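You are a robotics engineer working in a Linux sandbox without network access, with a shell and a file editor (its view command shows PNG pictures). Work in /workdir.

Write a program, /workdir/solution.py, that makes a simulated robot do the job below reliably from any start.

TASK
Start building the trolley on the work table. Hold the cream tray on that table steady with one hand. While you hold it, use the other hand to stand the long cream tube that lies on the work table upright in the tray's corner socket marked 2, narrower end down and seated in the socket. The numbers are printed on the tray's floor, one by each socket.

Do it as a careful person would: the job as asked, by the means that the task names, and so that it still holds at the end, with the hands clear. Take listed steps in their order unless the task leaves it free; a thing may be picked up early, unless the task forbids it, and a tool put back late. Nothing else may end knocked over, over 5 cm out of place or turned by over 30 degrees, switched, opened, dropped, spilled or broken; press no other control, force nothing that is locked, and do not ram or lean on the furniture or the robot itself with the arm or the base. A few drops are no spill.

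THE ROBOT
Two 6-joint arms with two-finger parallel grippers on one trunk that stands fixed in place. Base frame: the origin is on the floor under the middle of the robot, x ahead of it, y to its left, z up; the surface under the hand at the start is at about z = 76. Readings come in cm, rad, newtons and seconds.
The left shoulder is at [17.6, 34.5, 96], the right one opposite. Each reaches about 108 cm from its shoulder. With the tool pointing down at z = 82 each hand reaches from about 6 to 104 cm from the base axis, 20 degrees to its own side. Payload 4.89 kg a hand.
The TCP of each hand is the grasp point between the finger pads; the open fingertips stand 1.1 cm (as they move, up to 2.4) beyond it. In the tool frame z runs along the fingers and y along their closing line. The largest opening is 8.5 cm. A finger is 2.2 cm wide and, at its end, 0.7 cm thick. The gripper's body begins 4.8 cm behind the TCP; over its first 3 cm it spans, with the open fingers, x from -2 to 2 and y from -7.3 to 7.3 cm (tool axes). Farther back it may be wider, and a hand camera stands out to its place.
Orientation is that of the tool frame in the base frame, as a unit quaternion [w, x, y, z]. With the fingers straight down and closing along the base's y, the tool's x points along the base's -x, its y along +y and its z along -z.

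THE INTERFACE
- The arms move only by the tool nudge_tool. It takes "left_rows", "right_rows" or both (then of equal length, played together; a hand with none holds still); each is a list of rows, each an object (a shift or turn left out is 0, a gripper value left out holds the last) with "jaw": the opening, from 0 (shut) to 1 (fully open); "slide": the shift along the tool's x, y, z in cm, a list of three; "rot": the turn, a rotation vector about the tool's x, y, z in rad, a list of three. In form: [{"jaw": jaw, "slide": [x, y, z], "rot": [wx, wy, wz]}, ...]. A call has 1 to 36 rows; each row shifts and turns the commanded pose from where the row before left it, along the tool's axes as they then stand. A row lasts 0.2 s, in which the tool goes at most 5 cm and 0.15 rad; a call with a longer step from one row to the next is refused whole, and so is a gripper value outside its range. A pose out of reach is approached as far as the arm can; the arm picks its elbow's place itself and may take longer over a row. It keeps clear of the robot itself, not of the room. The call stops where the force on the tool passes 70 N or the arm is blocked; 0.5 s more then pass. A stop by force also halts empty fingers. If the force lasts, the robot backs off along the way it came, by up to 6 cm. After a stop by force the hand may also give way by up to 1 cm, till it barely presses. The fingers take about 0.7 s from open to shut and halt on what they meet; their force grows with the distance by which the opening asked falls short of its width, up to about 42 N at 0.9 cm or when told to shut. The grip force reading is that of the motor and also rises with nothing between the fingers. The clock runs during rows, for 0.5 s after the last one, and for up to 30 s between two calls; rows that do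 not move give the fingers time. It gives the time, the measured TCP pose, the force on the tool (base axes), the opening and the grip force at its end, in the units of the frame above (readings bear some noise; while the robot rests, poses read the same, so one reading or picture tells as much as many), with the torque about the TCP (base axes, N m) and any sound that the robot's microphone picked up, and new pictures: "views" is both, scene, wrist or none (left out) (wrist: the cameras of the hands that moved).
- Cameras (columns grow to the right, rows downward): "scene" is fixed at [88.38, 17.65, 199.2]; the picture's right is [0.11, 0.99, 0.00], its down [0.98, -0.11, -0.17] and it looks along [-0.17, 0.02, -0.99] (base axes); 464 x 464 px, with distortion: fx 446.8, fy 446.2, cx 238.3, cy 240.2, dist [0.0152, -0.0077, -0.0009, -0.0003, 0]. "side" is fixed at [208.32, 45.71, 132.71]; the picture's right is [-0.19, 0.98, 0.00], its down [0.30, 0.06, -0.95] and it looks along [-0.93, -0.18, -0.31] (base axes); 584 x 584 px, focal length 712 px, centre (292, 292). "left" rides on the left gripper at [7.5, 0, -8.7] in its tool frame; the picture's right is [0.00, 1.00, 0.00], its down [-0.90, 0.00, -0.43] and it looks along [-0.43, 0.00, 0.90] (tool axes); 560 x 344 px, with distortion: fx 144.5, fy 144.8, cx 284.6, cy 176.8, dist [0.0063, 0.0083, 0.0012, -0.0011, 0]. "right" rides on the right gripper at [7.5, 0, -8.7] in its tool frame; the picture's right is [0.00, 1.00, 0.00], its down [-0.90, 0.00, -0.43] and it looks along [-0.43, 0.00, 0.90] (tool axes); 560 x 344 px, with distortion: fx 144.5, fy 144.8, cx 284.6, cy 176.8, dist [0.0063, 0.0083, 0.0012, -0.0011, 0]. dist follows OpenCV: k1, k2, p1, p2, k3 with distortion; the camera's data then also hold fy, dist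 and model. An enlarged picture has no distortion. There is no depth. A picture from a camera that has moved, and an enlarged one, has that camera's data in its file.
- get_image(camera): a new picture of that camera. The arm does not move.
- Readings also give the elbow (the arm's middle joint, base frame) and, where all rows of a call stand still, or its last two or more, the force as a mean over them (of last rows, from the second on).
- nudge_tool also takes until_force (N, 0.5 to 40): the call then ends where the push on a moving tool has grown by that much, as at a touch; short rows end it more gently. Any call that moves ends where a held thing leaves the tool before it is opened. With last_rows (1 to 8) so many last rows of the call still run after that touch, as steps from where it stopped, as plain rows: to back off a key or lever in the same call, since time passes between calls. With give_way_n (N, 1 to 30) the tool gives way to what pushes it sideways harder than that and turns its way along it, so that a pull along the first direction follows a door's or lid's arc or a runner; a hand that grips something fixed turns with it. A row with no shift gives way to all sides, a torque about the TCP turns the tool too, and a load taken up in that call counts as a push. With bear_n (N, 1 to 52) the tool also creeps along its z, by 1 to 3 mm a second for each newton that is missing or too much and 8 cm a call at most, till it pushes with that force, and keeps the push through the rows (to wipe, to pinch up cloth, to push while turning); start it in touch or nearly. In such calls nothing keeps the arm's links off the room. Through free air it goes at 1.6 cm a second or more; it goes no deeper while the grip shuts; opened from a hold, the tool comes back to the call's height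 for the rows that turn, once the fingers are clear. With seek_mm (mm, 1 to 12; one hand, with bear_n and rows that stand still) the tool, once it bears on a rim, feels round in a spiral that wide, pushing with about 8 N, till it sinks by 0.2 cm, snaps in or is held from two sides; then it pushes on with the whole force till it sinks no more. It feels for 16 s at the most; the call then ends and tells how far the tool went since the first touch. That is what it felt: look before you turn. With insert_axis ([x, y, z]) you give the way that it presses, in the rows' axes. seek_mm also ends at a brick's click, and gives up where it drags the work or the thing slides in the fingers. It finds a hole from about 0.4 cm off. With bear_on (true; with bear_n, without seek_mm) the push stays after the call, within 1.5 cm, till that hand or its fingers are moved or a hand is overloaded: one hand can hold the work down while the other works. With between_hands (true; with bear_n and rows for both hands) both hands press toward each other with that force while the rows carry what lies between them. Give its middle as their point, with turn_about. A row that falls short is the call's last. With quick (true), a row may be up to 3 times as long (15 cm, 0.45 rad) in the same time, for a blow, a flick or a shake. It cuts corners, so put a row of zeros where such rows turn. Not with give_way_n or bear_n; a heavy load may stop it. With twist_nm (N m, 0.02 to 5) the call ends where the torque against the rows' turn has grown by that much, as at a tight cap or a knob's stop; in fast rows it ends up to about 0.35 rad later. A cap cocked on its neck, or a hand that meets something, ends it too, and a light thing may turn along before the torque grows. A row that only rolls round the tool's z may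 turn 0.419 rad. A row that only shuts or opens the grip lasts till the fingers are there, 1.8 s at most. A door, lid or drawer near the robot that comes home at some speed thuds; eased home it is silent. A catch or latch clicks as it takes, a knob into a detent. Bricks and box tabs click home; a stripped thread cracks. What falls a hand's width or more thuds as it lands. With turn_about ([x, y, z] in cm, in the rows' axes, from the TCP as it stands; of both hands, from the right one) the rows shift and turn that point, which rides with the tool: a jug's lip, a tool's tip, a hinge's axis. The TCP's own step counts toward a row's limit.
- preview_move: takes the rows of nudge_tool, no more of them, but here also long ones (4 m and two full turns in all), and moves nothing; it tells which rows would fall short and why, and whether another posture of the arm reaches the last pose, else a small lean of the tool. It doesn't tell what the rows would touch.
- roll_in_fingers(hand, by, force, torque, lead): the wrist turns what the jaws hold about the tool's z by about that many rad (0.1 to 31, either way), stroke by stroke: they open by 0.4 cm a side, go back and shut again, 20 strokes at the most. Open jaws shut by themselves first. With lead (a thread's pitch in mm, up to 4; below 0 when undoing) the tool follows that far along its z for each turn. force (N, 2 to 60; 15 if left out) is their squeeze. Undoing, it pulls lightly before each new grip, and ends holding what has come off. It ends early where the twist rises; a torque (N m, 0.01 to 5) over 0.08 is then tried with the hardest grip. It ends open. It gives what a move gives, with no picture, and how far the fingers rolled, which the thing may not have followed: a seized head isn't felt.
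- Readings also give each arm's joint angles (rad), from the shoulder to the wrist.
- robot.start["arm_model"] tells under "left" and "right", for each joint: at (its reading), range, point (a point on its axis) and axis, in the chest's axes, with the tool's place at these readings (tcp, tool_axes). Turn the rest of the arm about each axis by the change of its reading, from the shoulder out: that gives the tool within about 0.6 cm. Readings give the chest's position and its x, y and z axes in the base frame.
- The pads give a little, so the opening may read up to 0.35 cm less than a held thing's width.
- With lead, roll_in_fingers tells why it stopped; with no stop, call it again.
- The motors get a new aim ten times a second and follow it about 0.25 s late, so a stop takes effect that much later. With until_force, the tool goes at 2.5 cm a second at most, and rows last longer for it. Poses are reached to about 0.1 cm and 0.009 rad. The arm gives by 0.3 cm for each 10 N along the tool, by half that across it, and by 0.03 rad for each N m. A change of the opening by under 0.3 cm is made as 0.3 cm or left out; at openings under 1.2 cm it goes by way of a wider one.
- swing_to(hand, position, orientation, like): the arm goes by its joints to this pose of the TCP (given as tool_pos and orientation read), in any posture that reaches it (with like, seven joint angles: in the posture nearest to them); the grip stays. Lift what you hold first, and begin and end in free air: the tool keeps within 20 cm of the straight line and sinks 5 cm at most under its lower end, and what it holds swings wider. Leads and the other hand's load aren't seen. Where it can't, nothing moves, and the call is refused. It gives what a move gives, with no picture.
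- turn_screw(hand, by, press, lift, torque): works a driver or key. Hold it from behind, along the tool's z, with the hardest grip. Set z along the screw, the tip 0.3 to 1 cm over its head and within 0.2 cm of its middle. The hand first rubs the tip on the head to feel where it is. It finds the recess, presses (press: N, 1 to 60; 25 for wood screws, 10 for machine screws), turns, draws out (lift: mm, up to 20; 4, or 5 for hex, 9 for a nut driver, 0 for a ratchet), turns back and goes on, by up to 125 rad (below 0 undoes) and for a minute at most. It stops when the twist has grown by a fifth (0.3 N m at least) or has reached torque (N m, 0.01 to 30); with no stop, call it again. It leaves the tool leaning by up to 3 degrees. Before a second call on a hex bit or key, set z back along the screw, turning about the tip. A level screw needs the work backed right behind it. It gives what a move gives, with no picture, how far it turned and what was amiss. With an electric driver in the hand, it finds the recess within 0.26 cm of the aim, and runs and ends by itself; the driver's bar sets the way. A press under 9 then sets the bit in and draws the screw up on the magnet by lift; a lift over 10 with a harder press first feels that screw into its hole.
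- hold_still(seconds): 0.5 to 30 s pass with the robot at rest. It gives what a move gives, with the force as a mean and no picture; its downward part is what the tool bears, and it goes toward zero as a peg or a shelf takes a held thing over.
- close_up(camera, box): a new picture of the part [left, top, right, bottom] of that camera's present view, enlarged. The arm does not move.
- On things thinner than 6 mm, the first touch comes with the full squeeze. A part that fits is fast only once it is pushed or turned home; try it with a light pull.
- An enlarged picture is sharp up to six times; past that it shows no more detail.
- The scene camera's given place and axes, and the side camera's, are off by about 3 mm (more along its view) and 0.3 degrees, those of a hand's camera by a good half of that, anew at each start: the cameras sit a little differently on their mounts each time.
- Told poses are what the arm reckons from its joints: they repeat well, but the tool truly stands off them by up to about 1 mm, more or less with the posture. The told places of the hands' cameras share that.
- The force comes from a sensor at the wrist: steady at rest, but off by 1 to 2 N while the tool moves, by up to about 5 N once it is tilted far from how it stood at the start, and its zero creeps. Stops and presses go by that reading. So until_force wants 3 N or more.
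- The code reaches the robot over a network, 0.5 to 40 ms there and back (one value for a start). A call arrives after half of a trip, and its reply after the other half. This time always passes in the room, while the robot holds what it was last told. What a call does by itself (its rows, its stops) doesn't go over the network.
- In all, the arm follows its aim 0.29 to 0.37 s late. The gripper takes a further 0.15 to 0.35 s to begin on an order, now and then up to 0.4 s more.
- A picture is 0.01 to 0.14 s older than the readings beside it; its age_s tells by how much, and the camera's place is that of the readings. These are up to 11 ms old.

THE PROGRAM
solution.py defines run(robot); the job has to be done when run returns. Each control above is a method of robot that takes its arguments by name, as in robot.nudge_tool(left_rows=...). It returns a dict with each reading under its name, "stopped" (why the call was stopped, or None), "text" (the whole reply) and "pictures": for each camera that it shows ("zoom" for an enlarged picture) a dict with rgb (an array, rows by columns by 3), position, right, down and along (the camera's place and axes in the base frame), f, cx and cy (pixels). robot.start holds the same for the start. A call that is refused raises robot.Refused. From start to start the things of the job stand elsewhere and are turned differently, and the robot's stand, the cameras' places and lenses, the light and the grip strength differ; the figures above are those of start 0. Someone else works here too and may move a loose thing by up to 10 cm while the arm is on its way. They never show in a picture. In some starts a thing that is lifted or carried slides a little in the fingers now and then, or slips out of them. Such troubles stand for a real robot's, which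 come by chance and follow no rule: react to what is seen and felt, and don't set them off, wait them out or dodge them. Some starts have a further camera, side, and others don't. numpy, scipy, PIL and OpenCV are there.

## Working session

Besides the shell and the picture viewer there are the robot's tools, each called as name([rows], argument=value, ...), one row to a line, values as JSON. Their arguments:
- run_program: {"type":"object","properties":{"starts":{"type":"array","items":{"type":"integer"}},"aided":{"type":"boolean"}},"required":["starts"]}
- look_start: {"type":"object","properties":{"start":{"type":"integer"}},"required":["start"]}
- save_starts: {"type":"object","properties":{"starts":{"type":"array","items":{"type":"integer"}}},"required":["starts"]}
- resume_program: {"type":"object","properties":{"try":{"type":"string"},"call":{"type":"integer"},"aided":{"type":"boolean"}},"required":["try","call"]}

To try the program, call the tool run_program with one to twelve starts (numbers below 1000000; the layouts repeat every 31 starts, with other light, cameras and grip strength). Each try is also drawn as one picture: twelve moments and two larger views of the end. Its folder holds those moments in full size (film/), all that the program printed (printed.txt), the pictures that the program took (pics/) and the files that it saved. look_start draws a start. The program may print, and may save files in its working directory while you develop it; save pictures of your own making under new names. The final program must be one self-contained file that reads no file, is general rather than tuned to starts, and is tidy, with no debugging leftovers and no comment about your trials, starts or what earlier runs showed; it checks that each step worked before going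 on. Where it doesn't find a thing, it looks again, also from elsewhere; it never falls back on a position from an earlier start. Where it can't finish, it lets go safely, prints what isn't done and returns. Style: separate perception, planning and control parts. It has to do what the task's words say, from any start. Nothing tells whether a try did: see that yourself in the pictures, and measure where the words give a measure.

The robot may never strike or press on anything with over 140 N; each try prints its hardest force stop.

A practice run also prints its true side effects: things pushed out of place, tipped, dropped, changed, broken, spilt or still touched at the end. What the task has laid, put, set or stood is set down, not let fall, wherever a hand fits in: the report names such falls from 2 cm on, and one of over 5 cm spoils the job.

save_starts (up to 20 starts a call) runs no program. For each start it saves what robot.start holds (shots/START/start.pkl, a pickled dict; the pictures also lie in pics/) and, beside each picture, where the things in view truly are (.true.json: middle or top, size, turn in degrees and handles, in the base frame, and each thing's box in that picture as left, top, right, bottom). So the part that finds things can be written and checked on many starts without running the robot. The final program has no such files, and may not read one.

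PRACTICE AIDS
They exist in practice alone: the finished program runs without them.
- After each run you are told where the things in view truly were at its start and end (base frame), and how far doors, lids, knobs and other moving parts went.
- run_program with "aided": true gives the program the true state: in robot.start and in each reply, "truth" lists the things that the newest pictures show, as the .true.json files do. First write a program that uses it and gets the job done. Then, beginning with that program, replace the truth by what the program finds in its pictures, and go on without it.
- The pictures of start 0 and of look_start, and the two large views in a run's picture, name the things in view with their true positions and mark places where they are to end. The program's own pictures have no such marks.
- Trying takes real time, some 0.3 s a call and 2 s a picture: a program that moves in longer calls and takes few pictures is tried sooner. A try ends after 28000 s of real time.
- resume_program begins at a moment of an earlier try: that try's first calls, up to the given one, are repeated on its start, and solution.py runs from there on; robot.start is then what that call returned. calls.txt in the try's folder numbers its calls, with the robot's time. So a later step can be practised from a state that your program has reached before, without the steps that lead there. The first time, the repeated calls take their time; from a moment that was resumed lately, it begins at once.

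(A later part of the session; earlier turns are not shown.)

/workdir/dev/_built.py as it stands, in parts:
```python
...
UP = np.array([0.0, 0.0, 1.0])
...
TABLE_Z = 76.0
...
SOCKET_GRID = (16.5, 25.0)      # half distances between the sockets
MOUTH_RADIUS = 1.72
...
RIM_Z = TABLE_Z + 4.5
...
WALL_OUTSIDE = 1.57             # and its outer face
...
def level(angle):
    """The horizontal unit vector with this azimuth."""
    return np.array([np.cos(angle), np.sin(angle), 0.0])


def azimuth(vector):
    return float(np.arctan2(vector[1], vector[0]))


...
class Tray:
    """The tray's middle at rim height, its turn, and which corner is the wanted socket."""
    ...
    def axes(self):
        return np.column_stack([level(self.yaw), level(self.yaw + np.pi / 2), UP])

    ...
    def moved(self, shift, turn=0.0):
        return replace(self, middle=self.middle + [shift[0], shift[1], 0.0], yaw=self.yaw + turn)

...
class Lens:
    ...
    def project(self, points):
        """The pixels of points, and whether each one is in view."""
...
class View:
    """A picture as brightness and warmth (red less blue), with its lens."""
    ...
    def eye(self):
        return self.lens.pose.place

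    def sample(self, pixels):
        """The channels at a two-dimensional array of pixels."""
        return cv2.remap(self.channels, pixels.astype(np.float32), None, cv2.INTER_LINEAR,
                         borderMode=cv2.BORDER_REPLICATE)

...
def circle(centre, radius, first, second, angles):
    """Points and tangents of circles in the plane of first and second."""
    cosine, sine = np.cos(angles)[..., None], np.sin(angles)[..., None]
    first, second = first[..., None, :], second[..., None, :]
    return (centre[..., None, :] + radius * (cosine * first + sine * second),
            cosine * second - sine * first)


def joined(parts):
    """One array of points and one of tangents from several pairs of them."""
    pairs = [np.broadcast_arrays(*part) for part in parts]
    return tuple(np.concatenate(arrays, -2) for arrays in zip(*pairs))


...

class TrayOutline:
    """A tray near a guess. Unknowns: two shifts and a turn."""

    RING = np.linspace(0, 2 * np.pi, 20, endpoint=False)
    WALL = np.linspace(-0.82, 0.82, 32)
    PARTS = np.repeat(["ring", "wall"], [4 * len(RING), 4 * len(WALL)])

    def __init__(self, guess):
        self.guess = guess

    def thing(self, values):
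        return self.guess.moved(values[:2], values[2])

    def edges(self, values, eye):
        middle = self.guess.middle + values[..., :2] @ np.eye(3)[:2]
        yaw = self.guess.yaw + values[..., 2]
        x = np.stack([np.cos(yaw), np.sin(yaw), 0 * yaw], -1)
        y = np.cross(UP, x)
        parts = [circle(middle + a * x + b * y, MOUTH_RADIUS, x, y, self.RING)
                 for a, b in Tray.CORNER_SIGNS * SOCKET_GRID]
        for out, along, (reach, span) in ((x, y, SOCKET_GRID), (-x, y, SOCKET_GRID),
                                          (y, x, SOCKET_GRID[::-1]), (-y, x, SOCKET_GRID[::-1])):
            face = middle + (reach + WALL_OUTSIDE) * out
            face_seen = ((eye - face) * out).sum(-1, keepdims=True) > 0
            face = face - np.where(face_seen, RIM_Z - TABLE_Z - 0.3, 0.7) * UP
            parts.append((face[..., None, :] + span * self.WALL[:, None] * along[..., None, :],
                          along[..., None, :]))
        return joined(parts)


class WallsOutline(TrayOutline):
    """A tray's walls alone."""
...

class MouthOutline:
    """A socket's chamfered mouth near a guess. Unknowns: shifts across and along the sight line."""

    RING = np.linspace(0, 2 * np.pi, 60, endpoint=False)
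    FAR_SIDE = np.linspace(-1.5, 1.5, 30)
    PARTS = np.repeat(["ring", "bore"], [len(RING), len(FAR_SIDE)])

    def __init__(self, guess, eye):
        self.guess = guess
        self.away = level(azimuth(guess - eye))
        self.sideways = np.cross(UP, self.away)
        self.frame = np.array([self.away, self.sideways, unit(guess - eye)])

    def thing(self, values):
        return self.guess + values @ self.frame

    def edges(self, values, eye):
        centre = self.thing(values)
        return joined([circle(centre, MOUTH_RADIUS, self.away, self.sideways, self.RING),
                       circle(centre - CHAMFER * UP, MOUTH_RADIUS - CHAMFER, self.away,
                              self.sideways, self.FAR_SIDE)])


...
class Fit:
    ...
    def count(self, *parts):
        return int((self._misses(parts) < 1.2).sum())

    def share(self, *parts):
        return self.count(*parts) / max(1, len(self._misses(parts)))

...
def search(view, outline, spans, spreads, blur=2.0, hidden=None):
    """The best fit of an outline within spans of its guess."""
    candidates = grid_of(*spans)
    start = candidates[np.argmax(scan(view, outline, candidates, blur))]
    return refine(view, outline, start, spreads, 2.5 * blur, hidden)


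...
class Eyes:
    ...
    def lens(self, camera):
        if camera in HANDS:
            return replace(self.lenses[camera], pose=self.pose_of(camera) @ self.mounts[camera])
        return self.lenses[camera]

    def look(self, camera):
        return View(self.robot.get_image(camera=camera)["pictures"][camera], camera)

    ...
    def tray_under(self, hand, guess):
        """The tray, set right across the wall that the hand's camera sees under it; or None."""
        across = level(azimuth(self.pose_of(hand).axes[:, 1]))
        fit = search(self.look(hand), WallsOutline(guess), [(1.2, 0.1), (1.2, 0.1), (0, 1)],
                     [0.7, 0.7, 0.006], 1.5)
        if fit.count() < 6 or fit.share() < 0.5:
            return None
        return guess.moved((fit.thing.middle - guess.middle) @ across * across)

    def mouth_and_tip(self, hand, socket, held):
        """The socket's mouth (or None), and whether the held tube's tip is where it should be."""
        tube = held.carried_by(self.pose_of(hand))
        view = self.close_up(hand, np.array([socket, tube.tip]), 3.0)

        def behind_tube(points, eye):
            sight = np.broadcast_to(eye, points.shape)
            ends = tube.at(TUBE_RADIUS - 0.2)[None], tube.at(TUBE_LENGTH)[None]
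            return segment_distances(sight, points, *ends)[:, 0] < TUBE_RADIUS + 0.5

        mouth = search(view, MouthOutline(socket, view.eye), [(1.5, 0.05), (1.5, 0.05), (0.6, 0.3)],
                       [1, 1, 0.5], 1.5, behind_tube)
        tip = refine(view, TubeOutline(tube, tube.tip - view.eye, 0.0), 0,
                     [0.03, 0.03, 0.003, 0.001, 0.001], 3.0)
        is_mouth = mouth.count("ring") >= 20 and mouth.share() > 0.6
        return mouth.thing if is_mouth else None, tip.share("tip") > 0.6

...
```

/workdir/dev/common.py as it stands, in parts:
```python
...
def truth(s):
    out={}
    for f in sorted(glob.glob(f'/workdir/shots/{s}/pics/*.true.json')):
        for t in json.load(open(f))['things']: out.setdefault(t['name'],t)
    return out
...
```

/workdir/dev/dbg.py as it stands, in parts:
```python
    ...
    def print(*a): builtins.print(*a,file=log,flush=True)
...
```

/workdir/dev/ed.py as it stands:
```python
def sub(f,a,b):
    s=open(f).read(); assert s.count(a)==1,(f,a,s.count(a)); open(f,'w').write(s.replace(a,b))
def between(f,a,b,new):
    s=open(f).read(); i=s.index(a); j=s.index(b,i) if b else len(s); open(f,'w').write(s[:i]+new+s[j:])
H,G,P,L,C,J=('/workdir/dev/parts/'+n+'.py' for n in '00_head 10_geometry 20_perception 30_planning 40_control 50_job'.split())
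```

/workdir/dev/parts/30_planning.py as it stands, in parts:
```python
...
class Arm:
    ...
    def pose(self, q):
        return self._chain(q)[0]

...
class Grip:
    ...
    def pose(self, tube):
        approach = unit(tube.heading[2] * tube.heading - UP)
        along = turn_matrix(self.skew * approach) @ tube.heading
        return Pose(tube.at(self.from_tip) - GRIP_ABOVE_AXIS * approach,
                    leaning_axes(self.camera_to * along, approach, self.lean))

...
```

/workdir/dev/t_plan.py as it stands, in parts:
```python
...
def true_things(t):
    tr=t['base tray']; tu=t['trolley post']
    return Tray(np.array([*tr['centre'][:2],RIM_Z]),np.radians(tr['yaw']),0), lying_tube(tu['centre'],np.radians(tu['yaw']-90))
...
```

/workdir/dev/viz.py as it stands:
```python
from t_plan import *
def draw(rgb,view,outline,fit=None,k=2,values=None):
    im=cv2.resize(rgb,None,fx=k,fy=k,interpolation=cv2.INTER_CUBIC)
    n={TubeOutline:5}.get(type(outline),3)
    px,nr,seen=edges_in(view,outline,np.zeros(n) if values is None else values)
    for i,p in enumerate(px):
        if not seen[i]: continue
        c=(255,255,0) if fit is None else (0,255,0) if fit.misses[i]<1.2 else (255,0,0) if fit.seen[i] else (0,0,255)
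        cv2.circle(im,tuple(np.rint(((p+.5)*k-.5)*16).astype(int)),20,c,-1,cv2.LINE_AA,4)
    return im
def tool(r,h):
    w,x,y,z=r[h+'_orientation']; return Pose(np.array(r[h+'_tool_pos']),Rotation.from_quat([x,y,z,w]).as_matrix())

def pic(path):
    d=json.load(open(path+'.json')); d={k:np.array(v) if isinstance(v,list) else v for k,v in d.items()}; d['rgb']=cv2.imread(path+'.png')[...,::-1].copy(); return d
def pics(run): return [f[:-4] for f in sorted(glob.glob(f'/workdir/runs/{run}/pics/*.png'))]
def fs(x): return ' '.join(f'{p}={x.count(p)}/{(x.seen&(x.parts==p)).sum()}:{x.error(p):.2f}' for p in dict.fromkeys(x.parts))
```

View /workdir/runs/021_start117/film.png

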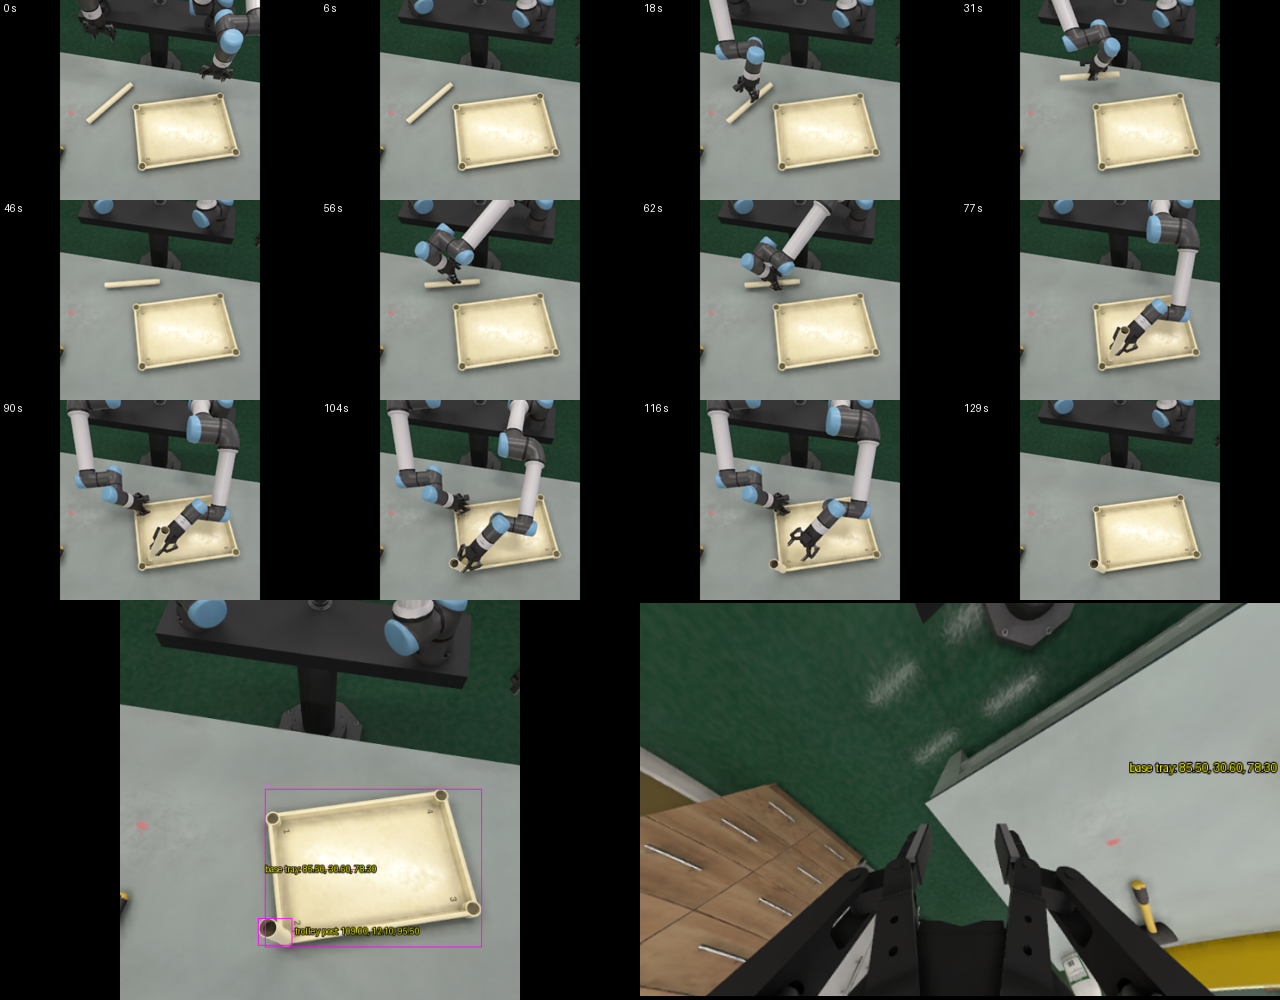

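```bash
cd /workdir/dev; grep -v refine /workdir/runs/021_start117/log.txt | cut -c1-200 | head -50; for s in 115 113; do echo == $s; grep -v refine /workdir/runs/021_start$s/log.txt | cut -c1-170 | grep -v '# pic' | tail -90; done
```

```text
withdraw 
  | t=2.6 left n=10 [41.35, 61.93, 107.85] F=[0.0, -0.3, 0.5] w=8.51 g=0.1 
  | t=6.5 right n=15 [41.32, -62.02, 107.98] F=[0.0, -0.4, 0.6] w=8.51 g=0.0 
survey 
  # pic 1 scene f=447
    # pic 2 scene f=784
  find_tray -> Tray([84.51 30.28],18.2,s=[107.99  11.69])
    # pic 3 scene f=1456
  find_tube -> (Tube([61.34 -5.41 77.76],[-0.829  0.56   0.   ]), Room)
  withdraw 
take right Grip(17.0,30,-1,8.5)
  | t=12.0 right n=3 [41.33, -62.01, 107.97] F=[0.1, -0.2, 0.7] w=8.51 g=0.0 
  | t=18.4 right n=28 [75.32, -14.82, 87.59] F=[0.3, -1.5, 0.7] w=8.51 g=0.0 
    # pic 4 right f=344
  tube_under -> Tube([61.03 -5.48 77.76],[-0.832  0.555  0.   ])
  | t=21.8 right n=11 [75.15, -14.86, 82.19] F=[0.1, -0.8, 0.3] w=8.51 g=0.0 
    # pic 5 right f=263
  tube_under -> Tube([61.04 -5.44 77.76],[-0.832  0.555  0.   ])
  | t=24.4 right n=7 [75.18, -14.95, 78.75] F=[-0.3, -0.5, 0.7] w=8.51 g=0.0 
    # pic 6 right f=225
  tube_under -> Tube([61.04 -5.44 77.76],[-0.832  0.555  0.   ])
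  | t=26.7 right n=3 [75.18, -14.94, 78.77] F=[-0.2, -0.5, 0.9] w=3.44 g=35.3 
  | t=28.5 right n=6 [75.17, -14.97, 87.71] F=[0.1, -0.2, -0.2] w=3.44 g=35.9 
lay Tube([56.02 11.5  77.76],[-0.259  0.966  0.   ])
  | t=31.2 right n=10 [60.4, -4.96, 87.83] F=[-1.0, -0.7, -0.3] w=3.44 g=35.4 
  | t=35.2 right n=17 [60.44, -5.01, 79.65] F=[-1.3, -0.7, -0.4] w=3.44 g=35.6 
  | t=37.4 right n=6 [60.46, -4.88, 78.74] F=[-0.6, -0.5, 0.2] w=3.44 g=36.0 stopped in row 6 (right hand): the force
  | t=39.2 right n=3 [60.46, -4.88, 78.74] F=[-0.7, -0.4, 0.0] w=8.51 g=0.1 
withdraw 
  | t=41.0 right n=6 [60.44, -4.98, 87.51] F=[-1.0, -0.7, 0.1] w=8.51 g=0.1 
  | t=46.2 right n=23 [41.34, -61.95, 107.75] F=[0.5, 0.5, 0.3] w=8.51 g=0.0 
survey 
  # pic 7 scene f=447
    # pic 8 scene f=784
  find_tray -> Tray([84.51 30.28],18.2,s=[107.99  11.69])
    # pic 9 scene f=1237
  find_tube -> (Tube([56.29 11.6  77.76],[-0.258  0.966  0.   ]), Room)
  withdraw 
stand Roles(left,-38,2.94) Grip(12.0,30,1,8.5)
  take left Grip(12.0,30,1,8.5)
    | t=50.6 left n=3 [41.37, 61.95, 107.85] F=[-0.3, 0.0, 0.5] w=8.51 g=0.0 
    | t=55.7 left n=22 [59.31, 0.01, 87.74] F=[-0.2, 0.0, -0.7] w=8.51 g=0.1 
      # pic 10 left f=415
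    tube_under -> Tube([55.95 11.57 77.76],[-0.258  0.966  0.   ])
    | t=59.1 left n=11 [59.13, -0.02, 82.28] F=[-0.3, -0.3, 0.0] w=8.51 g=0.0 
      # pic 11 left f=352
    tube_under -> Tube([55.95 11.56 77.76],[-0.258  0.966  0.   ])
    | t=61.9 left n=8 [59.07, -0.05, 78.79] F=[-0.4, -0.3, -0.3] w=8.51 g=0.0 
      # pic 12 left f=279
    tube_under -> Tube([55.93 11.56 77.76],[-0.258  0.966  0.   ])
== 115
  | t=110.7 right n=8 [62.15, -12.27, 87.7] F=[1.1, -0.3, 0.4] w=3.44 g=34.6 
  | t=114.8 right n=17 [62.15, -12.25, 79.51] F=[0.6, 0.1, 0.9] w=3.44 g=35.1 
  | t=116.7 right n=6 [62.2, -12.33, 78.76] F=[0.4, -0.5, 2.2] w=3.44 g=35.2 stopped in row 6 (right hand): the force
  | t=119.0 right n=3 [62.2, -12.33, 78.76] F=[0.5, -0.5, 1.7] w=8.52 g=0.1 
withdraw 
  | t=120.8 right n=6 [62.18, -12.33, 87.5] F=[0.6, -0.5, 1.1] w=8.52 g=0.0 
  | t=125.1 right n=18 [41.39, -61.93, 107.9] F=[-0.2, -0.6, 0.3] w=8.52 g=0.0 
survey 
  find_tray -> Tray([88.47 33.9 ],144.9,s=[89.34 63.85])
  find_tube -> (Tube([61.71  4.35 77.76],[0.007 1.    0.   ]), Room)
  withdraw 
stand Roles(left,15,0.86) Grip(12.0,30,1,8.5)
  take left Grip(12.0,30,1,8.5)
    | t=129.7 left n=3 [41.37, 61.97, 107.95] F=[-0.1, 0.0, 0.3] w=8.52 g=0.1 
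    | t=135.4 left n=25 [61.51, -7.66, 87.73] F=[-0.2, -0.1, -1.3] w=8.52 g=0.0 
    tube_under -> Tube([60.99  4.96 77.76],[0.004 1.    0.   ])
    | t=139.1 left n=12 [60.98, -7.01, 82.23] F=[-0.1, -0.4, -1.0] w=8.52 g=0.1 
    tube_under -> Tube([60.99  4.94 77.76],[0.004 1.    0.   ])
    | t=141.8 left n=7 [60.91, -7.1, 78.74] F=[-0.4, -0.6, -0.7] w=8.52 g=0.0 
    tube_under -> Tube([60.96  4.94 77.76],[0.004 1.    0.   ])
    | t=144.1 left n=3 [60.91, -7.11, 78.76] F=[-0.2, -0.2, -0.5] w=3.48 g=35.1 
    | t=146.2 left n=7 [60.88, -7.07, 87.74] F=[0.0, -0.2, -2.0] w=3.48 g=34.6 
  measure_held 
    tube_in -> Tube([9.76 0.04 7.16],[ 0.869 -0.001  0.495])
  | t=150.4 left n=21 [77.23, 25.23, 87.07] F=[1.1, 1.6, -0.5] w=0.0 g=27.6 stopped in row 16 (left hand): the held 
Trouble: the left hand didn't arrive: stopped in row 16 (left hand): the held thing left the tool; the commanded pose is now the measured one.
withdraw 
  | t=151.7 left n=3 [77.23, 25.22, 87.07] F=[1.0, 1.1, -0.4] w=0.0 g=27.6 
  | t=153.5 left n=3 [77.23, 25.22, 87.07] F=[0.9, 1.0, -0.1] w=4.96 g=0.0 
  | t=157.8 left n=18 [41.32, 61.93, 107.99] F=[0.4, -0.1, 0.0] w=4.96 g=0.1 
survey 
  find_tray -> Tray([88.47 33.9 ],144.9,s=[89.34 63.85])
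  find_tube -> (Tube([64.59 25.02 78.87],[-0.904  0.416 -0.1  ]), Room)
  withdraw 
stand Roles(left,15,0.86) Grip(12.0,30,1,8.5)
  take left Grip(12.0,30,1,8.5)
    | t=163.3 left n=3 [41.35, 61.92, 107.98] F=[0.1, 0.1, 0.0] w=8.52 g=0.1 
    | t=167.6 left n=18 [75.4, 20.1, 90.09] F=[1.0, 1.4, -0.1] w=8.52 g=0.0 
    tube_under -> Tube([63.73 25.58 78.94],[-0.907  0.411 -0.095])
    | t=171.2 left n=12 [74.52, 20.63, 84.55] F=[0.7, 0.8, 0.1] w=8.52 g=0.1 
    tube_under -> Tube([63.73 25.56 78.94],[-0.907  0.411 -0.095])
    | t=173.9 left n=7 [74.55, 20.64, 81.12] F=[0.3, 0.7, -0.1] w=8.52 g=0.0 
    tube_under -> Tube([63.75 25.53 78.94],[-0.907  0.411 -0.095])
    | t=176.1 left n=3 [74.54, 20.64, 81.12] F=[-0.2, 1.1, 0.0] w=3.44 g=34.9 
    | t=177.9 left n=6 [74.53, 20.66, 90.15] F=[0.6, 1.1, -1.0] w=3.44 g=34.6 
  measure_held 
    tube_in -> Tube([9.65 0.03 7.34],[0.845 0.013 0.534])
  | t=181.3 left n=11 [87.22, 44.34, 90.73] F=[0.0, 0.8, -0.4] w=3.44 g=34.8 
  | t=185.0 left n=15 [81.38, 42.73, 95.57] F=[0.2, -1.3, -2.3] w=3.44 g=34.5 
  | t=187.1 left n=7 [88.08, 54.59, 96.09] F=[-0.2, -1.3, -2.9] w=3.44 g=34.9 
  measure_held 
    tube_in -> Tube([9.85 0.04 7.03],[0.861 0.014 0.508])
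  hold_tray Roles(left,15,0.86)
    | t=189.1 right n=3 [41.45, -61.92, 107.9] F=[0.2, -0.3, 0.2] w=5.0 g=0.1 
    | t=195.9 right n=30 [65.05, 18.9, 88.85] F=[0.2, -0.3, 0.8] w=5.0 g=0.0 
    tray_under -> Tray([88.28 33.64],144.9,s=[89.16 63.58])
    | t=199.1 right n=12 [64.95, 18.73, 83.31] F=[0.0, -0.4, 0.8] w=5.0 g=0.0 
    | t=201.3 right n=8 [64.88, 18.61, 79.85] F=[0.2, 0.0, 0.3] w=5.0 g=0.0 
    | t=203.2 right n=3 [64.95, 18.65, 79.88] F=[0.3, 0.0, 1.8] w=1.8 g=35.3 
  hold_tray -> Tray([88.28 33.64],144.9,s=[89.16 63.58])
  enter [89.16 63.58 80.5 ] Roles(left,15,0.86)
    is_caught -0.72
    is_caught -> False
    | t=205.7 left n=9 [88.12, 63.4, 95.78] F=[-0.2, -1.5, -2.5] w=3.44 g=34.9 
    mouth_and_tip -> ([88.43 64.33 80.4 ], True)
    is_caught -0.14
    is_caught -> False
    | t=207.2 left n=2 [87.36, 64.16, 95.64] F=[0.4, -1.7, -2.3] w=3.44 g=34.9 
    mouth_and_tip -> ([88.4  64.34 80.4 ], True)
    lower [88.4  64.34 80.4 ] 0.26
      | t=209.6 left n=6 [87.33, 64.19, 93.04] F=[0.1, -1.3, -2.1] w=3.44 g=34.8 
      | t=210.4 left n=1 [87.41, 64.28, 93.04] F=[0.4, -1.2, -2.3] w=3.44 g=34.9 
      | t=211.3 left n=1 [87.32, 64.23, 93.03] F=[0.5, -1.2, -2.5] w=3.44 g=34.5 
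      | t=215.5 left n=22 [87.28, 64.17, 91.08] F=[0.6, -1.3, -1.0] w=3.44 g=34.2 stopped in row 18 (left hand): the force
    lower -> True
  enter -> [88.4  64.34 80.4 ]
  press_home [88.4  64.34 80.4 ]
    | t=220.0 left n=25 [87.21, 64.04, 90.56] F=[0.0, -2.1, 0.0] w=3.44 g=34.8 stopped in row 20 (left hand): the force
      gap_darkness -> 0.35
    is_seated -> True
  press_home -> True
  | t=222.1 left n=3 [87.38, 64.16, 90.49] F=[0.2, -1.0, -1.7] w=8.48 g=0.0 
  | t=224.8 left n=10 [78.6, 61.81, 93.49] F=[0.4, -1.2, -2.1] w=8.48 g=0.1 
withdraw 
  | t=226.4 right n=3 [64.98, 18.73, 79.92] F=[0.0, -0.8, 1.0] w=5.04 g=0.1 
  | t=228.3 right n=6 [65.02, 18.76, 87.46] F=[0.0, -0.3, 0.0] w=5.04 g=0.1 
  | t=235.0 right n=30 [41.45, -61.84, 108.37] F=[0.3, -0.4, 0.5] w=5.04 g=0.0 
  | t=238.4 left n=14 [41.39, 61.98, 107.96] F=[-0.1, 0.3, 0.1] w=8.48 g=0.1 
is_standing -> True
The tube stands seated in socket 2.
== 113
withdraw 
  | t=2.9 left n=11 [41.28, 61.99, 107.91] F=[0.0, 0.0, 0.4] w=8.52 g=0.0 
  | t=6.5 right n=15 [41.36, -62.07, 107.9] F=[0.2, -0.3, 0.0] w=8.52 g=0.0 
survey 
  find_tray -> Tray([88.39 31.15],140.2,s=[85.05  1.38])
  find_tube -> (Tube([66.44 -6.22 77.76],[-0.828  0.561  0.   ]), Room)
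  withdraw 
stand Roles(right,36,0.48) Grip(12.0,30,1,8.5)
  take right Grip(12.0,30,1,8.5)
    | t=11.5 right n=3 [41.4, -62.05, 107.9] F=[-0.2, -0.3, -0.2] w=8.52 g=0.1 
    | t=16.1 right n=20 [76.69, -13.13, 87.69] F=[0.8, -1.8, 0.4] w=8.52 g=0.1 
    tube_under -> Tube([65.94 -5.63 77.76],[-0.826  0.563  0.   ])
    | t=19.8 right n=12 [75.8, -12.4, 82.35] F=[0.5, -1.9, 0.5] w=8.52 g=0.0 
    tube_under -> Tube([65.95 -5.66 77.76],[-0.826  0.563  0.   ])
    | t=22.6 right n=8 [75.87, -12.46, 78.73] F=[0.7, -1.7, 0.2] w=8.52 g=0.0 
    tube_under -> Tube([65.95 -5.67 77.76],[-0.826  0.563  0.   ])
    | t=24.9 right n=3 [75.87, -12.45, 78.76] F=[1.0, -1.6, 0.3] w=3.43 g=35.7 
    | t=27.0 right n=7 [75.8, -12.46, 87.77] F=[0.1, -1.3, -0.8] w=3.43 g=36.0 
  measure_held 
    tube_in -> Tube([ 9.67 -0.21  7.25],[ 0.868 -0.005  0.496])
  | t=31.4 right n=17 [78.15, 14.56, 94.44] F=[-0.8, 0.3, -1.2] w=3.43 g=35.9 
  | t=34.3 right n=11 [75.05, 12.35, 95.55] F=[-1.8, -1.8, -1.8] w=3.43 g=35.7 
  | t=36.2 right n=6 [84.83, 9.73, 96.23] F=[-1.6, -0.5, -1.7] w=3.43 g=35.9 
  measure_held 
    tube_in -> Tube([10.5  -0.16  6.71],[0.91  0.001 0.415])
  hold_tray Roles(right,36,0.48)
    | t=38.4 left n=3 [41.3, 61.95, 107.94] F=[-0.4, -0.2, -0.2] w=5.04 g=0.1 
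    | t=42.0 left n=14 [67.17, 32.47, 88.87] F=[-0.8, 0.1, 0.5] w=5.04 g=0.1 
    tray_under -> Tray([87.89 31.56],140.2,s=[84.55  1.79])
    | t=45.2 left n=12 [66.62, 32.81, 83.29] F=[-0.5, -0.1, 0.4] w=5.04 g=0.2 
    | t=47.2 left n=7 [66.55, 32.84, 79.78] F=[-0.5, -0.2, 0.6] w=5.04 g=0.0 
    | t=49.0 left n=3 [66.56, 32.84, 79.8] F=[0.3, 0.8, 0.8] w=1.8 g=35.3 
  hold_tray -> Tray([87.89 31.56],140.2,s=[84.55  1.79])
  enter [84.55  1.79 80.5 ] Roles(right,36,0.48)
    is_caught -0.42
    is_caught -> False
    | t=51.7 right n=10 [82.99, 0.87, 96.06] F=[-2.0, -0.8, -1.8] w=3.43 g=35.5 
    mouth_and_tip -> ([84.84  1.78 80.56], True)
    lower [84.84  1.78 80.56] 0.62
      | t=54.0 right n=6 [83.32, 0.96, 93.49] F=[-1.9, -1.5, -1.1] w=3.43 g=36.0 
      | t=56.7 right n=22 [83.3, 0.91, 92.58] F=[-1.6, -0.9, -0.6] w=3.43 g=35.3 stopped in row 11 (right hand): the forc
    lower -> False
    learn_from_rim [84.84  1.78 80.56]
    is_caught 3.20
      | t=60.0 right n=13 [83.33, 0.93, 95.71] F=[-1.4, -1.2, -1.5] w=3.43 g=36.0 
    is_caught -> False
    | t=60.8 right n=1 [83.3, 0.92, 95.66] F=[-1.4, -0.9, -1.8] w=3.43 g=36.1 
    mouth_and_tip -> ([84.85  1.77 80.56], True)
    lower [84.85  1.77 80.56] 0.62
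      | t=63.1 right n=6 [83.34, 0.82, 93.19] F=[-1.6, -1.4, -1.1] w=3.43 g=35.2 
      | t=64.0 right n=1 [83.29, 0.91, 93.17] F=[-1.9, -1.4, -1.4] w=3.43 g=35.5 
      | t=64.8 right n=1 [83.3, 0.91, 93.16] F=[-1.9, -1.2, -1.6] w=3.43 g=35.4 
      | t=69.0 right n=22 [83.36, 0.88, 90.99] F=[-0.3, -1.0, -2.3] w=3.43 g=36.3 stopped in row 18 (right hand): the forc
    lower -> True
  enter -> [84.85  1.77 80.56]
  press_home [84.85  1.77 80.56]
    | t=73.3 right n=25 [83.42, 0.89, 90.53] F=[-0.2, -1.2, 0.1] w=3.43 g=35.9 stopped in row 19 (right hand): the forc
      gap_darkness -> 0.26
    is_seated -> True
  press_home -> True
  | t=75.4 right n=3 [83.35, 0.88, 90.47] F=[-1.6, -1.6, -1.2] w=8.47 g=0.1 
  | t=78.0 right n=10 [76.0, -4.31, 93.43] F=[-1.0, -1.2, -1.2] w=8.47 g=0.0 
withdraw 
  | t=79.7 left n=3 [66.54, 32.85, 79.83] F=[-0.1, 0.3, 0.5] w=5.09 g=0.1 
  | t=81.5 left n=6 [66.56, 32.81, 87.49] F=[-0.2, -0.2, -0.2] w=5.09 g=0.1 
  | t=85.0 left n=14 [41.26, 61.86, 107.86] F=[0.7, 0.1, 0.2] w=5.09 g=0.1 
  | t=90.4 right n=23 [41.13, -61.93, 107.92] F=[0.1, 0.2, 0.0] w=8.47 g=0.1 
is_standing -> True
The tube stands seated in socket 2.
```

```bash
cd /workdir/runs/021_start117; ls . film; cat calls.txt | sed -n 20,45p; python - <<'EOF'
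import cv2,glob,numpy as np
fs=sorted(glob.glob('film/*.png'))
ims=[cv2.imread(f) for f in fs]
print([ (f,i.shape) for f,i in zip(fs,ims)])
EOF
```

```text
.:
calls.txt
film
film.png
log.txt
pics
printed.txt
solution.py

film:
00_0s.png
01_6s.png
02_18s.png
03_31s.png
04_46s.png
05_56s.png
06_62s.png
07_77s.png
08_90s.png
09_104s.png
10_116s.png
11_129s.png
20 46.2 s nudge_tool
21 46.2 s get_image
22 47.1 s close_up
23 48.8 s close_up
24 50.6 s nudge_tool
25 55.7 s nudge_tool
26 55.7 s close_up
27 59.1 s nudge_tool
28 59.1 s close_up
29 61.9 s nudge_tool
30 61.9 s close_up
31 64.0 s nudge_tool
32 66.0 s nudge_tool
33 66.0 s close_up
34 69.7 s nudge_tool
35 74.0 s nudge_tool
36 77.0 s nudge_tool
37 77.0 s close_up
38 79.2 s nudge_tool
39 84.9 s nudge_tool
40 84.9 s get_image
41 87.8 s nudge_tool
42 90.0 s nudge_tool
43 92.0 s nudge_tool
44 94.7 s nudge_tool
45 94.7 s close_up
[('film/00_0s.png', (400, 640, 3)), ('film/01_6s.png', (400, 640, 3)), ('film/02_18s.png', (400, 640, 3)), ('film/03_31s.png', (400, 640, 3)), ('film/04_46s.png', (400, 640, 3)), ('film/05_56s.png', (400, 640, 3)), ('film/06_62s.png', (400, 640, 3)), ('film/07_77s.png', (400, 640, 3)), ('film/08_90s.png', (400, 640, 3)), ('film/09_104s.png', (400, 640, 3)), ('film/10_116s.png', (400, 640, 3)), ('film/11_129s.png', (400, 640, 3))]
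```

```bash
cd /workdir/runs/021_start117; python - <<'EOF'
import cv2,glob,numpy as np
fs=sorted(glob.glob('film/*.png'))
ims=[cv2.imread(f) for f in fs]
tiles=[cv2.resize(i[170:350,250:500],None,fx=2,fy=2,interpolation=cv2.INTER_CUBIC) for i in (ims[4],ims[6],ims[7],ims[8])]
for t in tiles:
    for x in range(0,500,50): cv2.line(t,(x,0),(x,360),(255,0,0),1)
    for y in range(0,360,50): cv2.line(t,(0,y),(500,y),(255,0,0),1)
cv2.imwrite('/tmp/a.png',np.vstack([np.hstack(tiles[:2]),np.hstack(tiles[2:])]))
EOF
```

```text
(no output)
```

View /tmp/a.png

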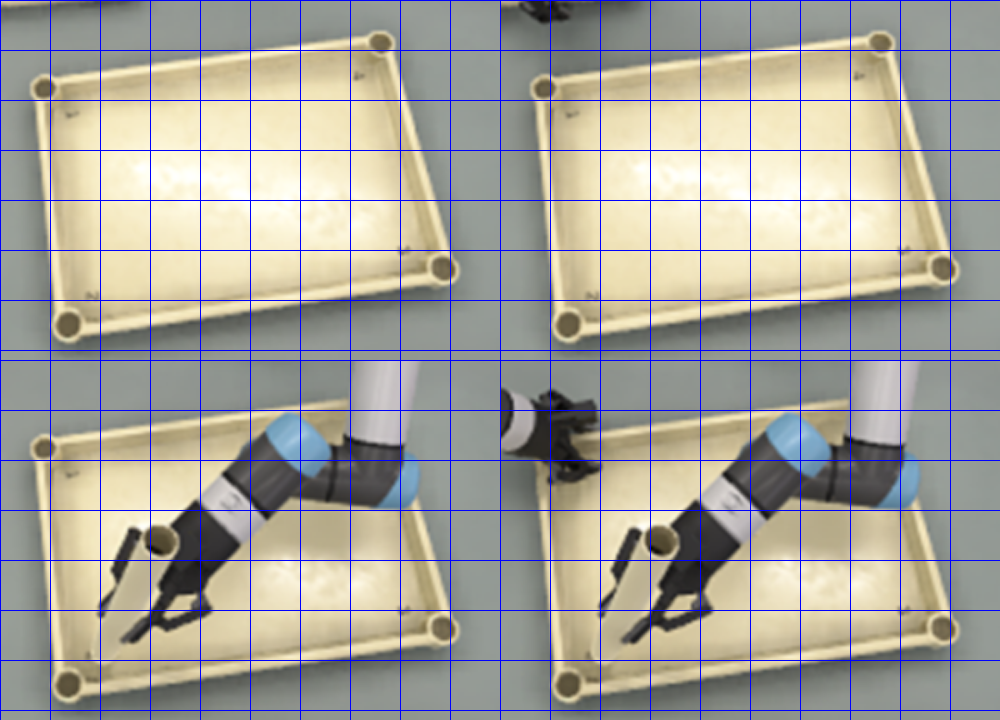

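```bash
cd /workdir/dev; grep -B3 -A1 tray_under /workdir/runs/021_start117/log.txt; ls /workdir/runs/021_start117/pics; python - <<'EOF'
from viz import *
ps=pics('021_start117')
p=[x for x in ps if x.endswith('right')][-1]; print(p)
d=pic(p); v=View(d,'right')
tr=Tray(np.array([84.3,30.2,RIM_Z]),np.radians(18.1))
a=draw(d['rgb'],v,WallsOutline(tr),k=2)
b=draw(d['rgb'],v,WallsOutline(Tray(np.array([85.48,30.6,RIM_Z]),np.radians(18.2))),k=2)
cv2.imwrite('/tmp/a.png',np.vstack([a[:460],b[:460]])[...,::-1])
EOF
```

```text
    | t=84.9 right n=25 [74.29, 6.71, 88.64] F=[1.5, -0.4, -0.5] w=5.04 g=0.0 
      # pic 15 right f=144
      refine -> Fit(Tray([85.59 30.28],18.2,s=[109.06  11.67]) wall=38/43:0.56)
    tray_under -> Tray([85.48 30.6 ],18.2,s=[108.96  12.01])
    | t=87.8 right n=11 [75.03, 7.21, 83.34] F=[0.9, 0.6, 0.3] w=5.04 g=0.1 
000_left.json
000_left.png
000_right.json
000_right.png
000_scene.json
000_scene.png
000_side.json
000_side.png
004_scene.json
004_scene.png
005_zoom.json
005_zoom.png
006_zoom.json
006_zoom.png
011_zoom.json
011_zoom.png
013_zoom.json
013_zoom.png
016_zoom.json
016_zoom.png
028_scene.json
028_scene.png
029_zoom.json
029_zoom.png
030_zoom.json
030_zoom.png
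034_zoom.json
034_zoom.png
036_zoom.json
036_zoom.png
039_zoom.json
039_zoom.png
042_zoom.json
042_zoom.png
048_zoom.json
048_zoom.png
052_right.json
052_right.png
058_zoom.json
058_zoom.png
059_zoom.json
059_zoom.png
063_zoom.json
063_zoom.png
069_zoom.json
069_zoom.png
078_zoom.json
078_zoom.png
/workdir/runs/021_start117/pics/052_right
```

View /tmp/a.png

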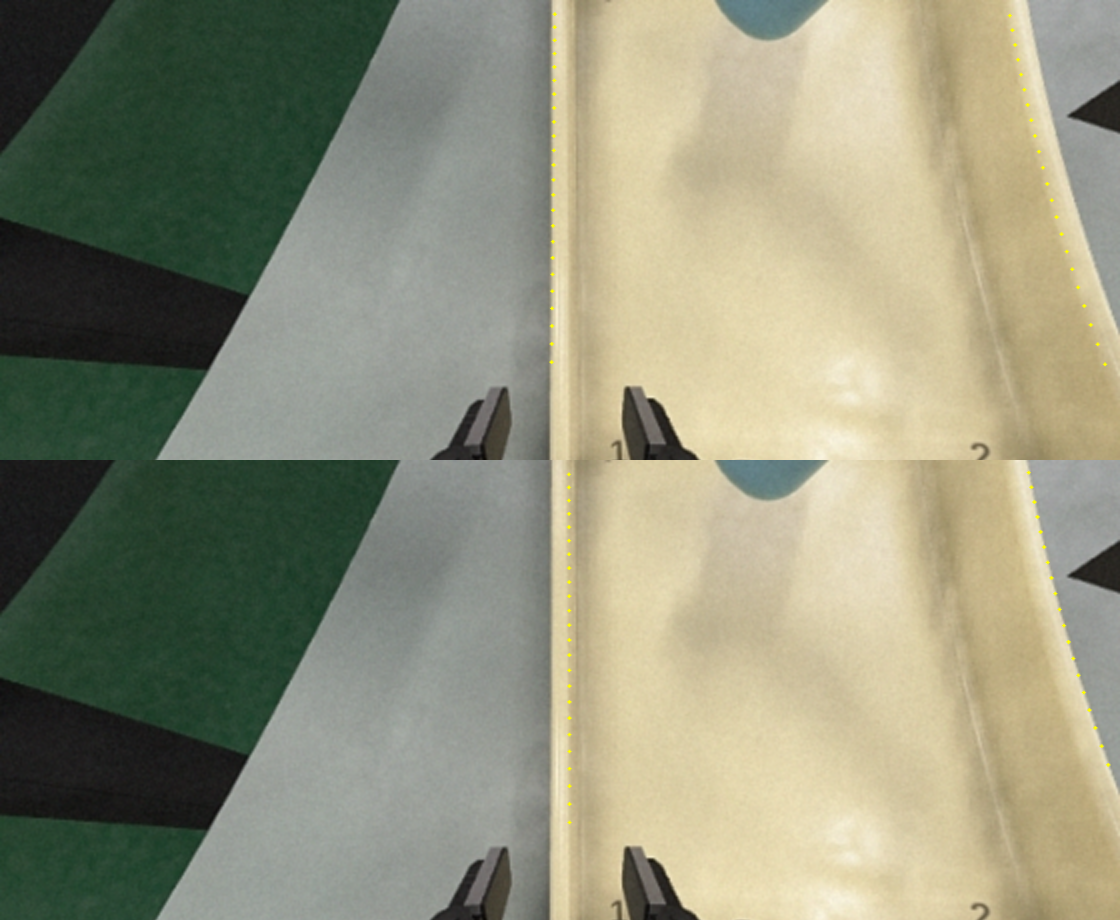

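```bash
cd /workdir/dev; cat > t_wall.py <<'EOF'
from viz import *
import re
def cases():
  for run in sorted(glob.glob('/workdir/runs/0[12]*')):
    name=os.path.basename(run); s=int(name.split('start')[1]) if 'start' in name else None
    if name[:3] not in ('015','020','021','022','023','024'): continue
    ps=[x for x in pics(name)[4:] if x.endswith(('left','right'))]
    tray,_=true_things(truth(s%31))
    for p in ps:
        d=pic(p); h=p.split('_')[-1]; v=View(d,h)
        if v.eye[2]>103 or v.eye[2]<90: continue
        across=level(azimuth(v.lens.pose.axes[:,0]))
        loc=(v.eye-tray.middle)@tray.axes; ax=np.argmax(abs(across@tray.axes))
        if abs(across@tray.axes).max()<0.97 or abs(abs(loc[ax])-SOCKET_GRID[ax])>5: continue
        yield name,p,d,v,tray,ax,np.sign(loc[ax])
        break
if __name__=='__main__':
  for name,p,d,v,tray,ax,sg in cases():
    n=tray.axes[:,ax]*sg; t=tray.axes[:,1-ax]; out=name
    for side,label in ((1,'near'),(-1,'far')):
        # where the colour edge lies, on the plane RIM_Z-0.7
        offs=np.arange(-1,5,0.02); st=np.linspace(-.8,.8,60)*SOCKET_GRID[1-ax]
        P=tray.middle-0.7*UP+side*n*(SOCKET_GRID[ax]+offs)[:,None,None]+st[None,:,None]*t
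        px,seen=v.lens.project(P); ok=seen.all(0)
        if ok.sum()<4: out+=f' {label} ----        '; continue
        c=v.sample(px); w=np.median((c[...,1]/c[...,0])[:,ok],1); g=ndimage.gaussian_filter1d(w,4,order=1)
        el=np.degrees(np.arctan2(v.eye[2]-RIM_Z,(SOCKET_GRID[ax]+1-side*n@(v.eye-tray.middle))))
        out+=f' {label} {offs[g.argmin()]:.2f} el {el:4.0f}'
    print(out)
EOF
python - < t_wall.py 2>&1 | head -50
```

```text
015_start1 near 1.50 el   87 far ----        
015_start2 near ----         far ----        
015_start3 near 1.86 el   89 far ----        
015_start4 near 1.94 el   90 far ----        
015_start5 near 1.70 el   87 far ----        
015_start6 near 1.94 el   91 far ----        
015_start7 near 1.58 el   89 far ----        
015_start8 near 1.60 el   93 far ----        
020_start100 near 1.44 el   89 far ----        
020_start101 near 1.78 el   87 far ----        
020_start102 near 1.66 el   86 far ----        
020_start103 near 1.60 el   88 far ----        
020_start104 near 1.68 el   86 far ----        
020_start105 near 1.92 el   89 far ----        
020_start106 near 1.82 el   88 far ----        
020_start107 near 1.90 el   90 far ----        
020_start108 near 1.66 el   88 far ----        
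020_start109 near 1.80 el   86 far ----        
020_start110 near 1.82 el   94 far 2.88 el   27
020_start111 near ----         far ----        
021_start112 near 1.86 el   90 far 2.96 el   29
021_start113 near 1.68 el   86 far ----        
021_start114 near 1.62 el   87 far ----        
021_start115 near 2.10 el   90 far ----        
021_start116 near 1.64 el   88 far ----        
021_start117 near 1.86 el   88 far 2.92 el   30
021_start118 near 1.84 el   90 far ----        
021_start119 near 1.74 el   91 far ----        
021_start120 near 1.62 el   89 far ----        
021_start121 near 2.04 el   88 far ----        
021_start122 near 1.84 el   88 far ----        
021_start123 near 1.76 el   87 far ----        
```

```bash
cd /workdir/dev; cat > /tmp/t.py <<'EOF'
from t_wall import *
for name,p,d,v,tray,ax,sg in cases():
    n=tray.axes[:,ax]*sg
    L=open(f'/workdir/runs/{name}/log.txt').read() if os.path.exists(f'/workdir/runs/{name}/log.txt') else ''
    m=re.search(r'(refine -> .*)\n.*tray_under -> Tray\(\[ *([-\d.]+) +([-\d.]+) *\]',L)
    if m: print(name,round((np.array([float(m[2]),float(m[3]),RIM_Z])-tray.middle)@n,2),m[1][-18:])
EOF
python - < /tmp/t.py
```

```text
020_start100 -0.25 ) wall=22/22:0.07)
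020_start101 0.15 ) wall=21/21:0.11)
020_start102 -0.01 ) wall=21/21:0.11)
020_start103 -0.05 ) wall=23/23:0.15)
020_start104 0.07 ) wall=34/34:0.13)
020_start105 0.08 ) wall=31/32:0.13)
020_start106 0.1 ) wall=22/22:0.09)
020_start107 0.11 ) wall=30/30:0.08)
020_start108 -0.03 ) wall=31/32:0.13)
020_start109 0.16 ) wall=29/29:0.14)
020_start110 -0.05 ) wall=27/32:0.50)
021_start112 0.12 ) wall=32/48:0.79)
021_start113 0.05 ) wall=34/34:0.08)
021_start114 -0.02 ) wall=31/32:0.13)
021_start115 0.4 ) wall=21/21:0.07)
021_start116 0.04 ) wall=14/15:0.21)
021_start117 -1.25 ) wall=38/43:0.56)
021_start118 0.18 ) wall=22/22:0.09)
021_start119 -0.01 ) wall=30/30:0.08)
021_start120 -0.07 ) wall=22/22:0.04)
021_start121 0.18 ) wall=27/28:0.13)
021_start122 0.15 ) wall=23/23:0.10)
021_start123 0.04 ) wall=26/26:0.08)
```

```bash
cd /workdir/dev; python - <<'EOF'
from ed import *
between(P,'class TrayOutline:','class MouthOutline:','''def wall_edge(face, outward, length, eye):
    """A wall's outline from the middle of its outer face: the foot if the face is seen, else the top."""
    face_seen = ((eye - face) * outward).sum(-1, keepdims=True) > 0
    edge = face - np.where(face_seen, RIM_Z - TABLE_Z - 0.3, 0.7) * UP
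    along = np.cross(UP, outward)[..., None, :]
    return edge[..., None, :] + length * WallOutline.STATIONS[:, None] * along, along


class WallOutline:
    """The wall of a guessed tray that is nearest to a place. Unknowns: a shift outward and a turn."""

    STATIONS = np.linspace(-0.41, 0.41, 32)
    PARTS = np.repeat("wall", len(STATIONS))

    def __init__(self, guess, place):
        local = ((place - guess.middle) @ guess.axes)[:2]
        axis = np.argmax(abs(local) - SOCKET_GRID)
        self.guess, self.outward = guess, np.sign(local[axis]) * guess.axes[:, axis]
        self.face = guess.middle + (SOCKET_GRID[axis] + WALL_OUTSIDE) * self.outward
        self.length = 2 * SOCKET_GRID[1 - axis]

    def thing(self, values):
        return self.guess.moved(values[0] * self.outward)

    def edges(self, values, eye):
        outward = self.outward + values[..., 1:] * np.cross(UP, self.outward)
        return joined([wall_edge(self.face + values[..., :1] * self.outward, outward, self.length, eye)])


class TrayOutline:
    """A tray near a guess. Unknowns: two shifts and a turn."""

    RING = np.linspace(0, 2 * np.pi, 20, endpoint=False)
    PARTS = np.repeat(["ring", "wall"], [4 * len(RING), 4 * len(WallOutline.STATIONS)])

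    def __init__(self, guess):
        self.guess = guess

    def thing(self, values):
        return self.guess.moved(values[:2], values[2])

    def edges(self, values, eye):
        middle = self.guess.middle + values[..., :2] @ np.eye(3)[:2]
        yaw = self.guess.yaw + values[..., 2]
        x = np.stack([np.cos(yaw), np.sin(yaw), 0 * yaw], -1)
        y = np.cross(UP, x)
        parts = [circle(middle + a * x + b * y, MOUTH_RADIUS, x, y, self.RING)
                 for a, b in Tray.CORNER_SIGNS * SOCKET_GRID]
        for axis, sign in itertools.product((0, 1), (1, -1)):
            outward = sign * (x, y)[axis]
            face = middle + (SOCKET_GRID[axis] + WALL_OUTSIDE) * outward
            parts.append(wall_edge(face, outward, 2 * SOCKET_GRID[1 - axis], eye))
        return joined(parts)


''')
between(P,'        across = level(azimuth(self.pose_of(hand).axes[:, 1]))','    def mouth_and_tip','''        fit = search(self.look(hand), WallOutline(guess, self.pose_of(hand).place),
                     [(1.2, 0.1), (0, 1)], [0.7, 0.006], 1.5)
        return fit.thing if fit.count() >= 6 and fit.share() > 0.6 else None

''')
EOF
cat > /tmp/t.py <<'EOF'
from t_wall import *
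rng=np.random.default_rng(0)
for name,p,d,v,tray,ax,sg in cases():
    n=tray.axes[:,ax]*sg; out=name
    place=tray.middle+n*(SOCKET_GRID[ax]+.7)
    for k in (-1,-.5,0,.5,1,2,-2,4,-4):
        g=tray.moved(k*n+rng.normal(0,.5)*tray.axes[:,1-ax],rng.normal(0,.003))
        f=search(v,WallOutline(g,place),[(1.2, 0.1), (0, 1)], [0.7, 0.006], 1.5)
        ok=f.count() >= 6 and f.share() > 0.6
        out+=f' {(f.thing.middle-tray.middle)@n:6.2f}' if ok else '   ----'
    print(out)
EOF
python - < /tmp/t.py
```

```text
015_start1   ----   ----   ----   ----   ----   ----   ----   ----   ----
015_start2   ----   ----   ----   ----   ----   ----   ----   ----   ----
015_start3  -1.27   0.09  -1.32   0.12   0.15   0.89  -1.31   ----   ----
015_start4   0.12   0.12   0.11   0.11   0.12   1.06  -1.25   ----  -2.70
015_start5   0.01   0.03  -0.02  -0.04   0.01   ----  -1.86   ----   ----
015_start6   0.19   0.19   0.19   0.19   0.18   1.05  -1.25   ----   ----
015_start7  -0.13  -0.13  -0.13  -0.13  -0.12   0.77  -1.47   ----   ----
015_start8  -0.17  -0.21  -0.17  -0.14  -0.15   0.77  -1.78   ----  -2.59
020_start100  -0.25  -0.26  -0.26  -0.26  -0.25   ----   ----   ----   ----
020_start101   0.14   0.14   0.13   0.15   0.14   ----   ----   ----   ----
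020_start102  -0.02  -0.02  -0.02  -0.03  -0.02   ----  -1.32   ----   ----
020_start103  -0.17  -0.12  -0.18  -0.13  -0.10   0.66  -1.65   ----   ----
020_start104  -0.05   0.10  -0.11   0.01   0.03   ----  -1.38   ----   ----
020_start105   0.16   0.17   0.16   0.19   0.19   1.03  -1.08   ----   ----
020_start106   0.10   0.09   0.09   0.08   0.09   0.80  -1.25   ----  -2.29
020_start107   0.13   0.23   0.17   0.19   0.10   ----  -1.16   ----   ----
020_start108  -0.12  -0.03  -0.12  -0.11  -0.10   0.66  -1.43   ----   ----
020_start109   0.09   0.11   0.10   0.09   0.11   ----  -1.13   ----   ----
020_start110  -0.04  -0.05  -0.05  -0.06  -0.04   ----  -1.70   ----   ----
020_start111   ----   ----   ----   ----   ----   ----   ----   ----   ----
021_start112   0.11   0.11   0.11   0.11   0.11   ----  -1.36   ----   ----
021_start113   0.03  -0.08  -0.02  -0.04  -0.05   ----  -1.90   ----   ----
021_start114  -0.03  -0.10  -0.10  -0.17  -0.12   ----  -1.37   ----   ----
021_start115   0.39   0.39   0.39   0.39   0.39   ----  -0.96   ----   ----
021_start116  -0.02  -0.03  -0.05   0.01  -0.03   ----  -1.35   ----   ----
021_start117   0.14   0.15   0.14   0.14   0.14   ----  -1.12   ----   ----
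021_start118   0.17   0.17   0.18   0.18   0.17   ----  -1.15   ----   ----
021_start119   0.02   0.03   0.04   0.01  -0.05   0.87  -1.51   ----   ----
021_start120  -0.06  -0.07  -0.07  -0.07  -0.07   0.69   ----   ----   ----
021_start121   0.25   0.24   0.27   0.32   0.27   1.19  -1.73   ----   ----
021_start122   0.10   0.10   0.16   0.11   0.11   0.84  -1.20   ----   ----
021_start123   0.07   0.07   0.04   0.06   0.06   ----  -1.21   ----   ----
```

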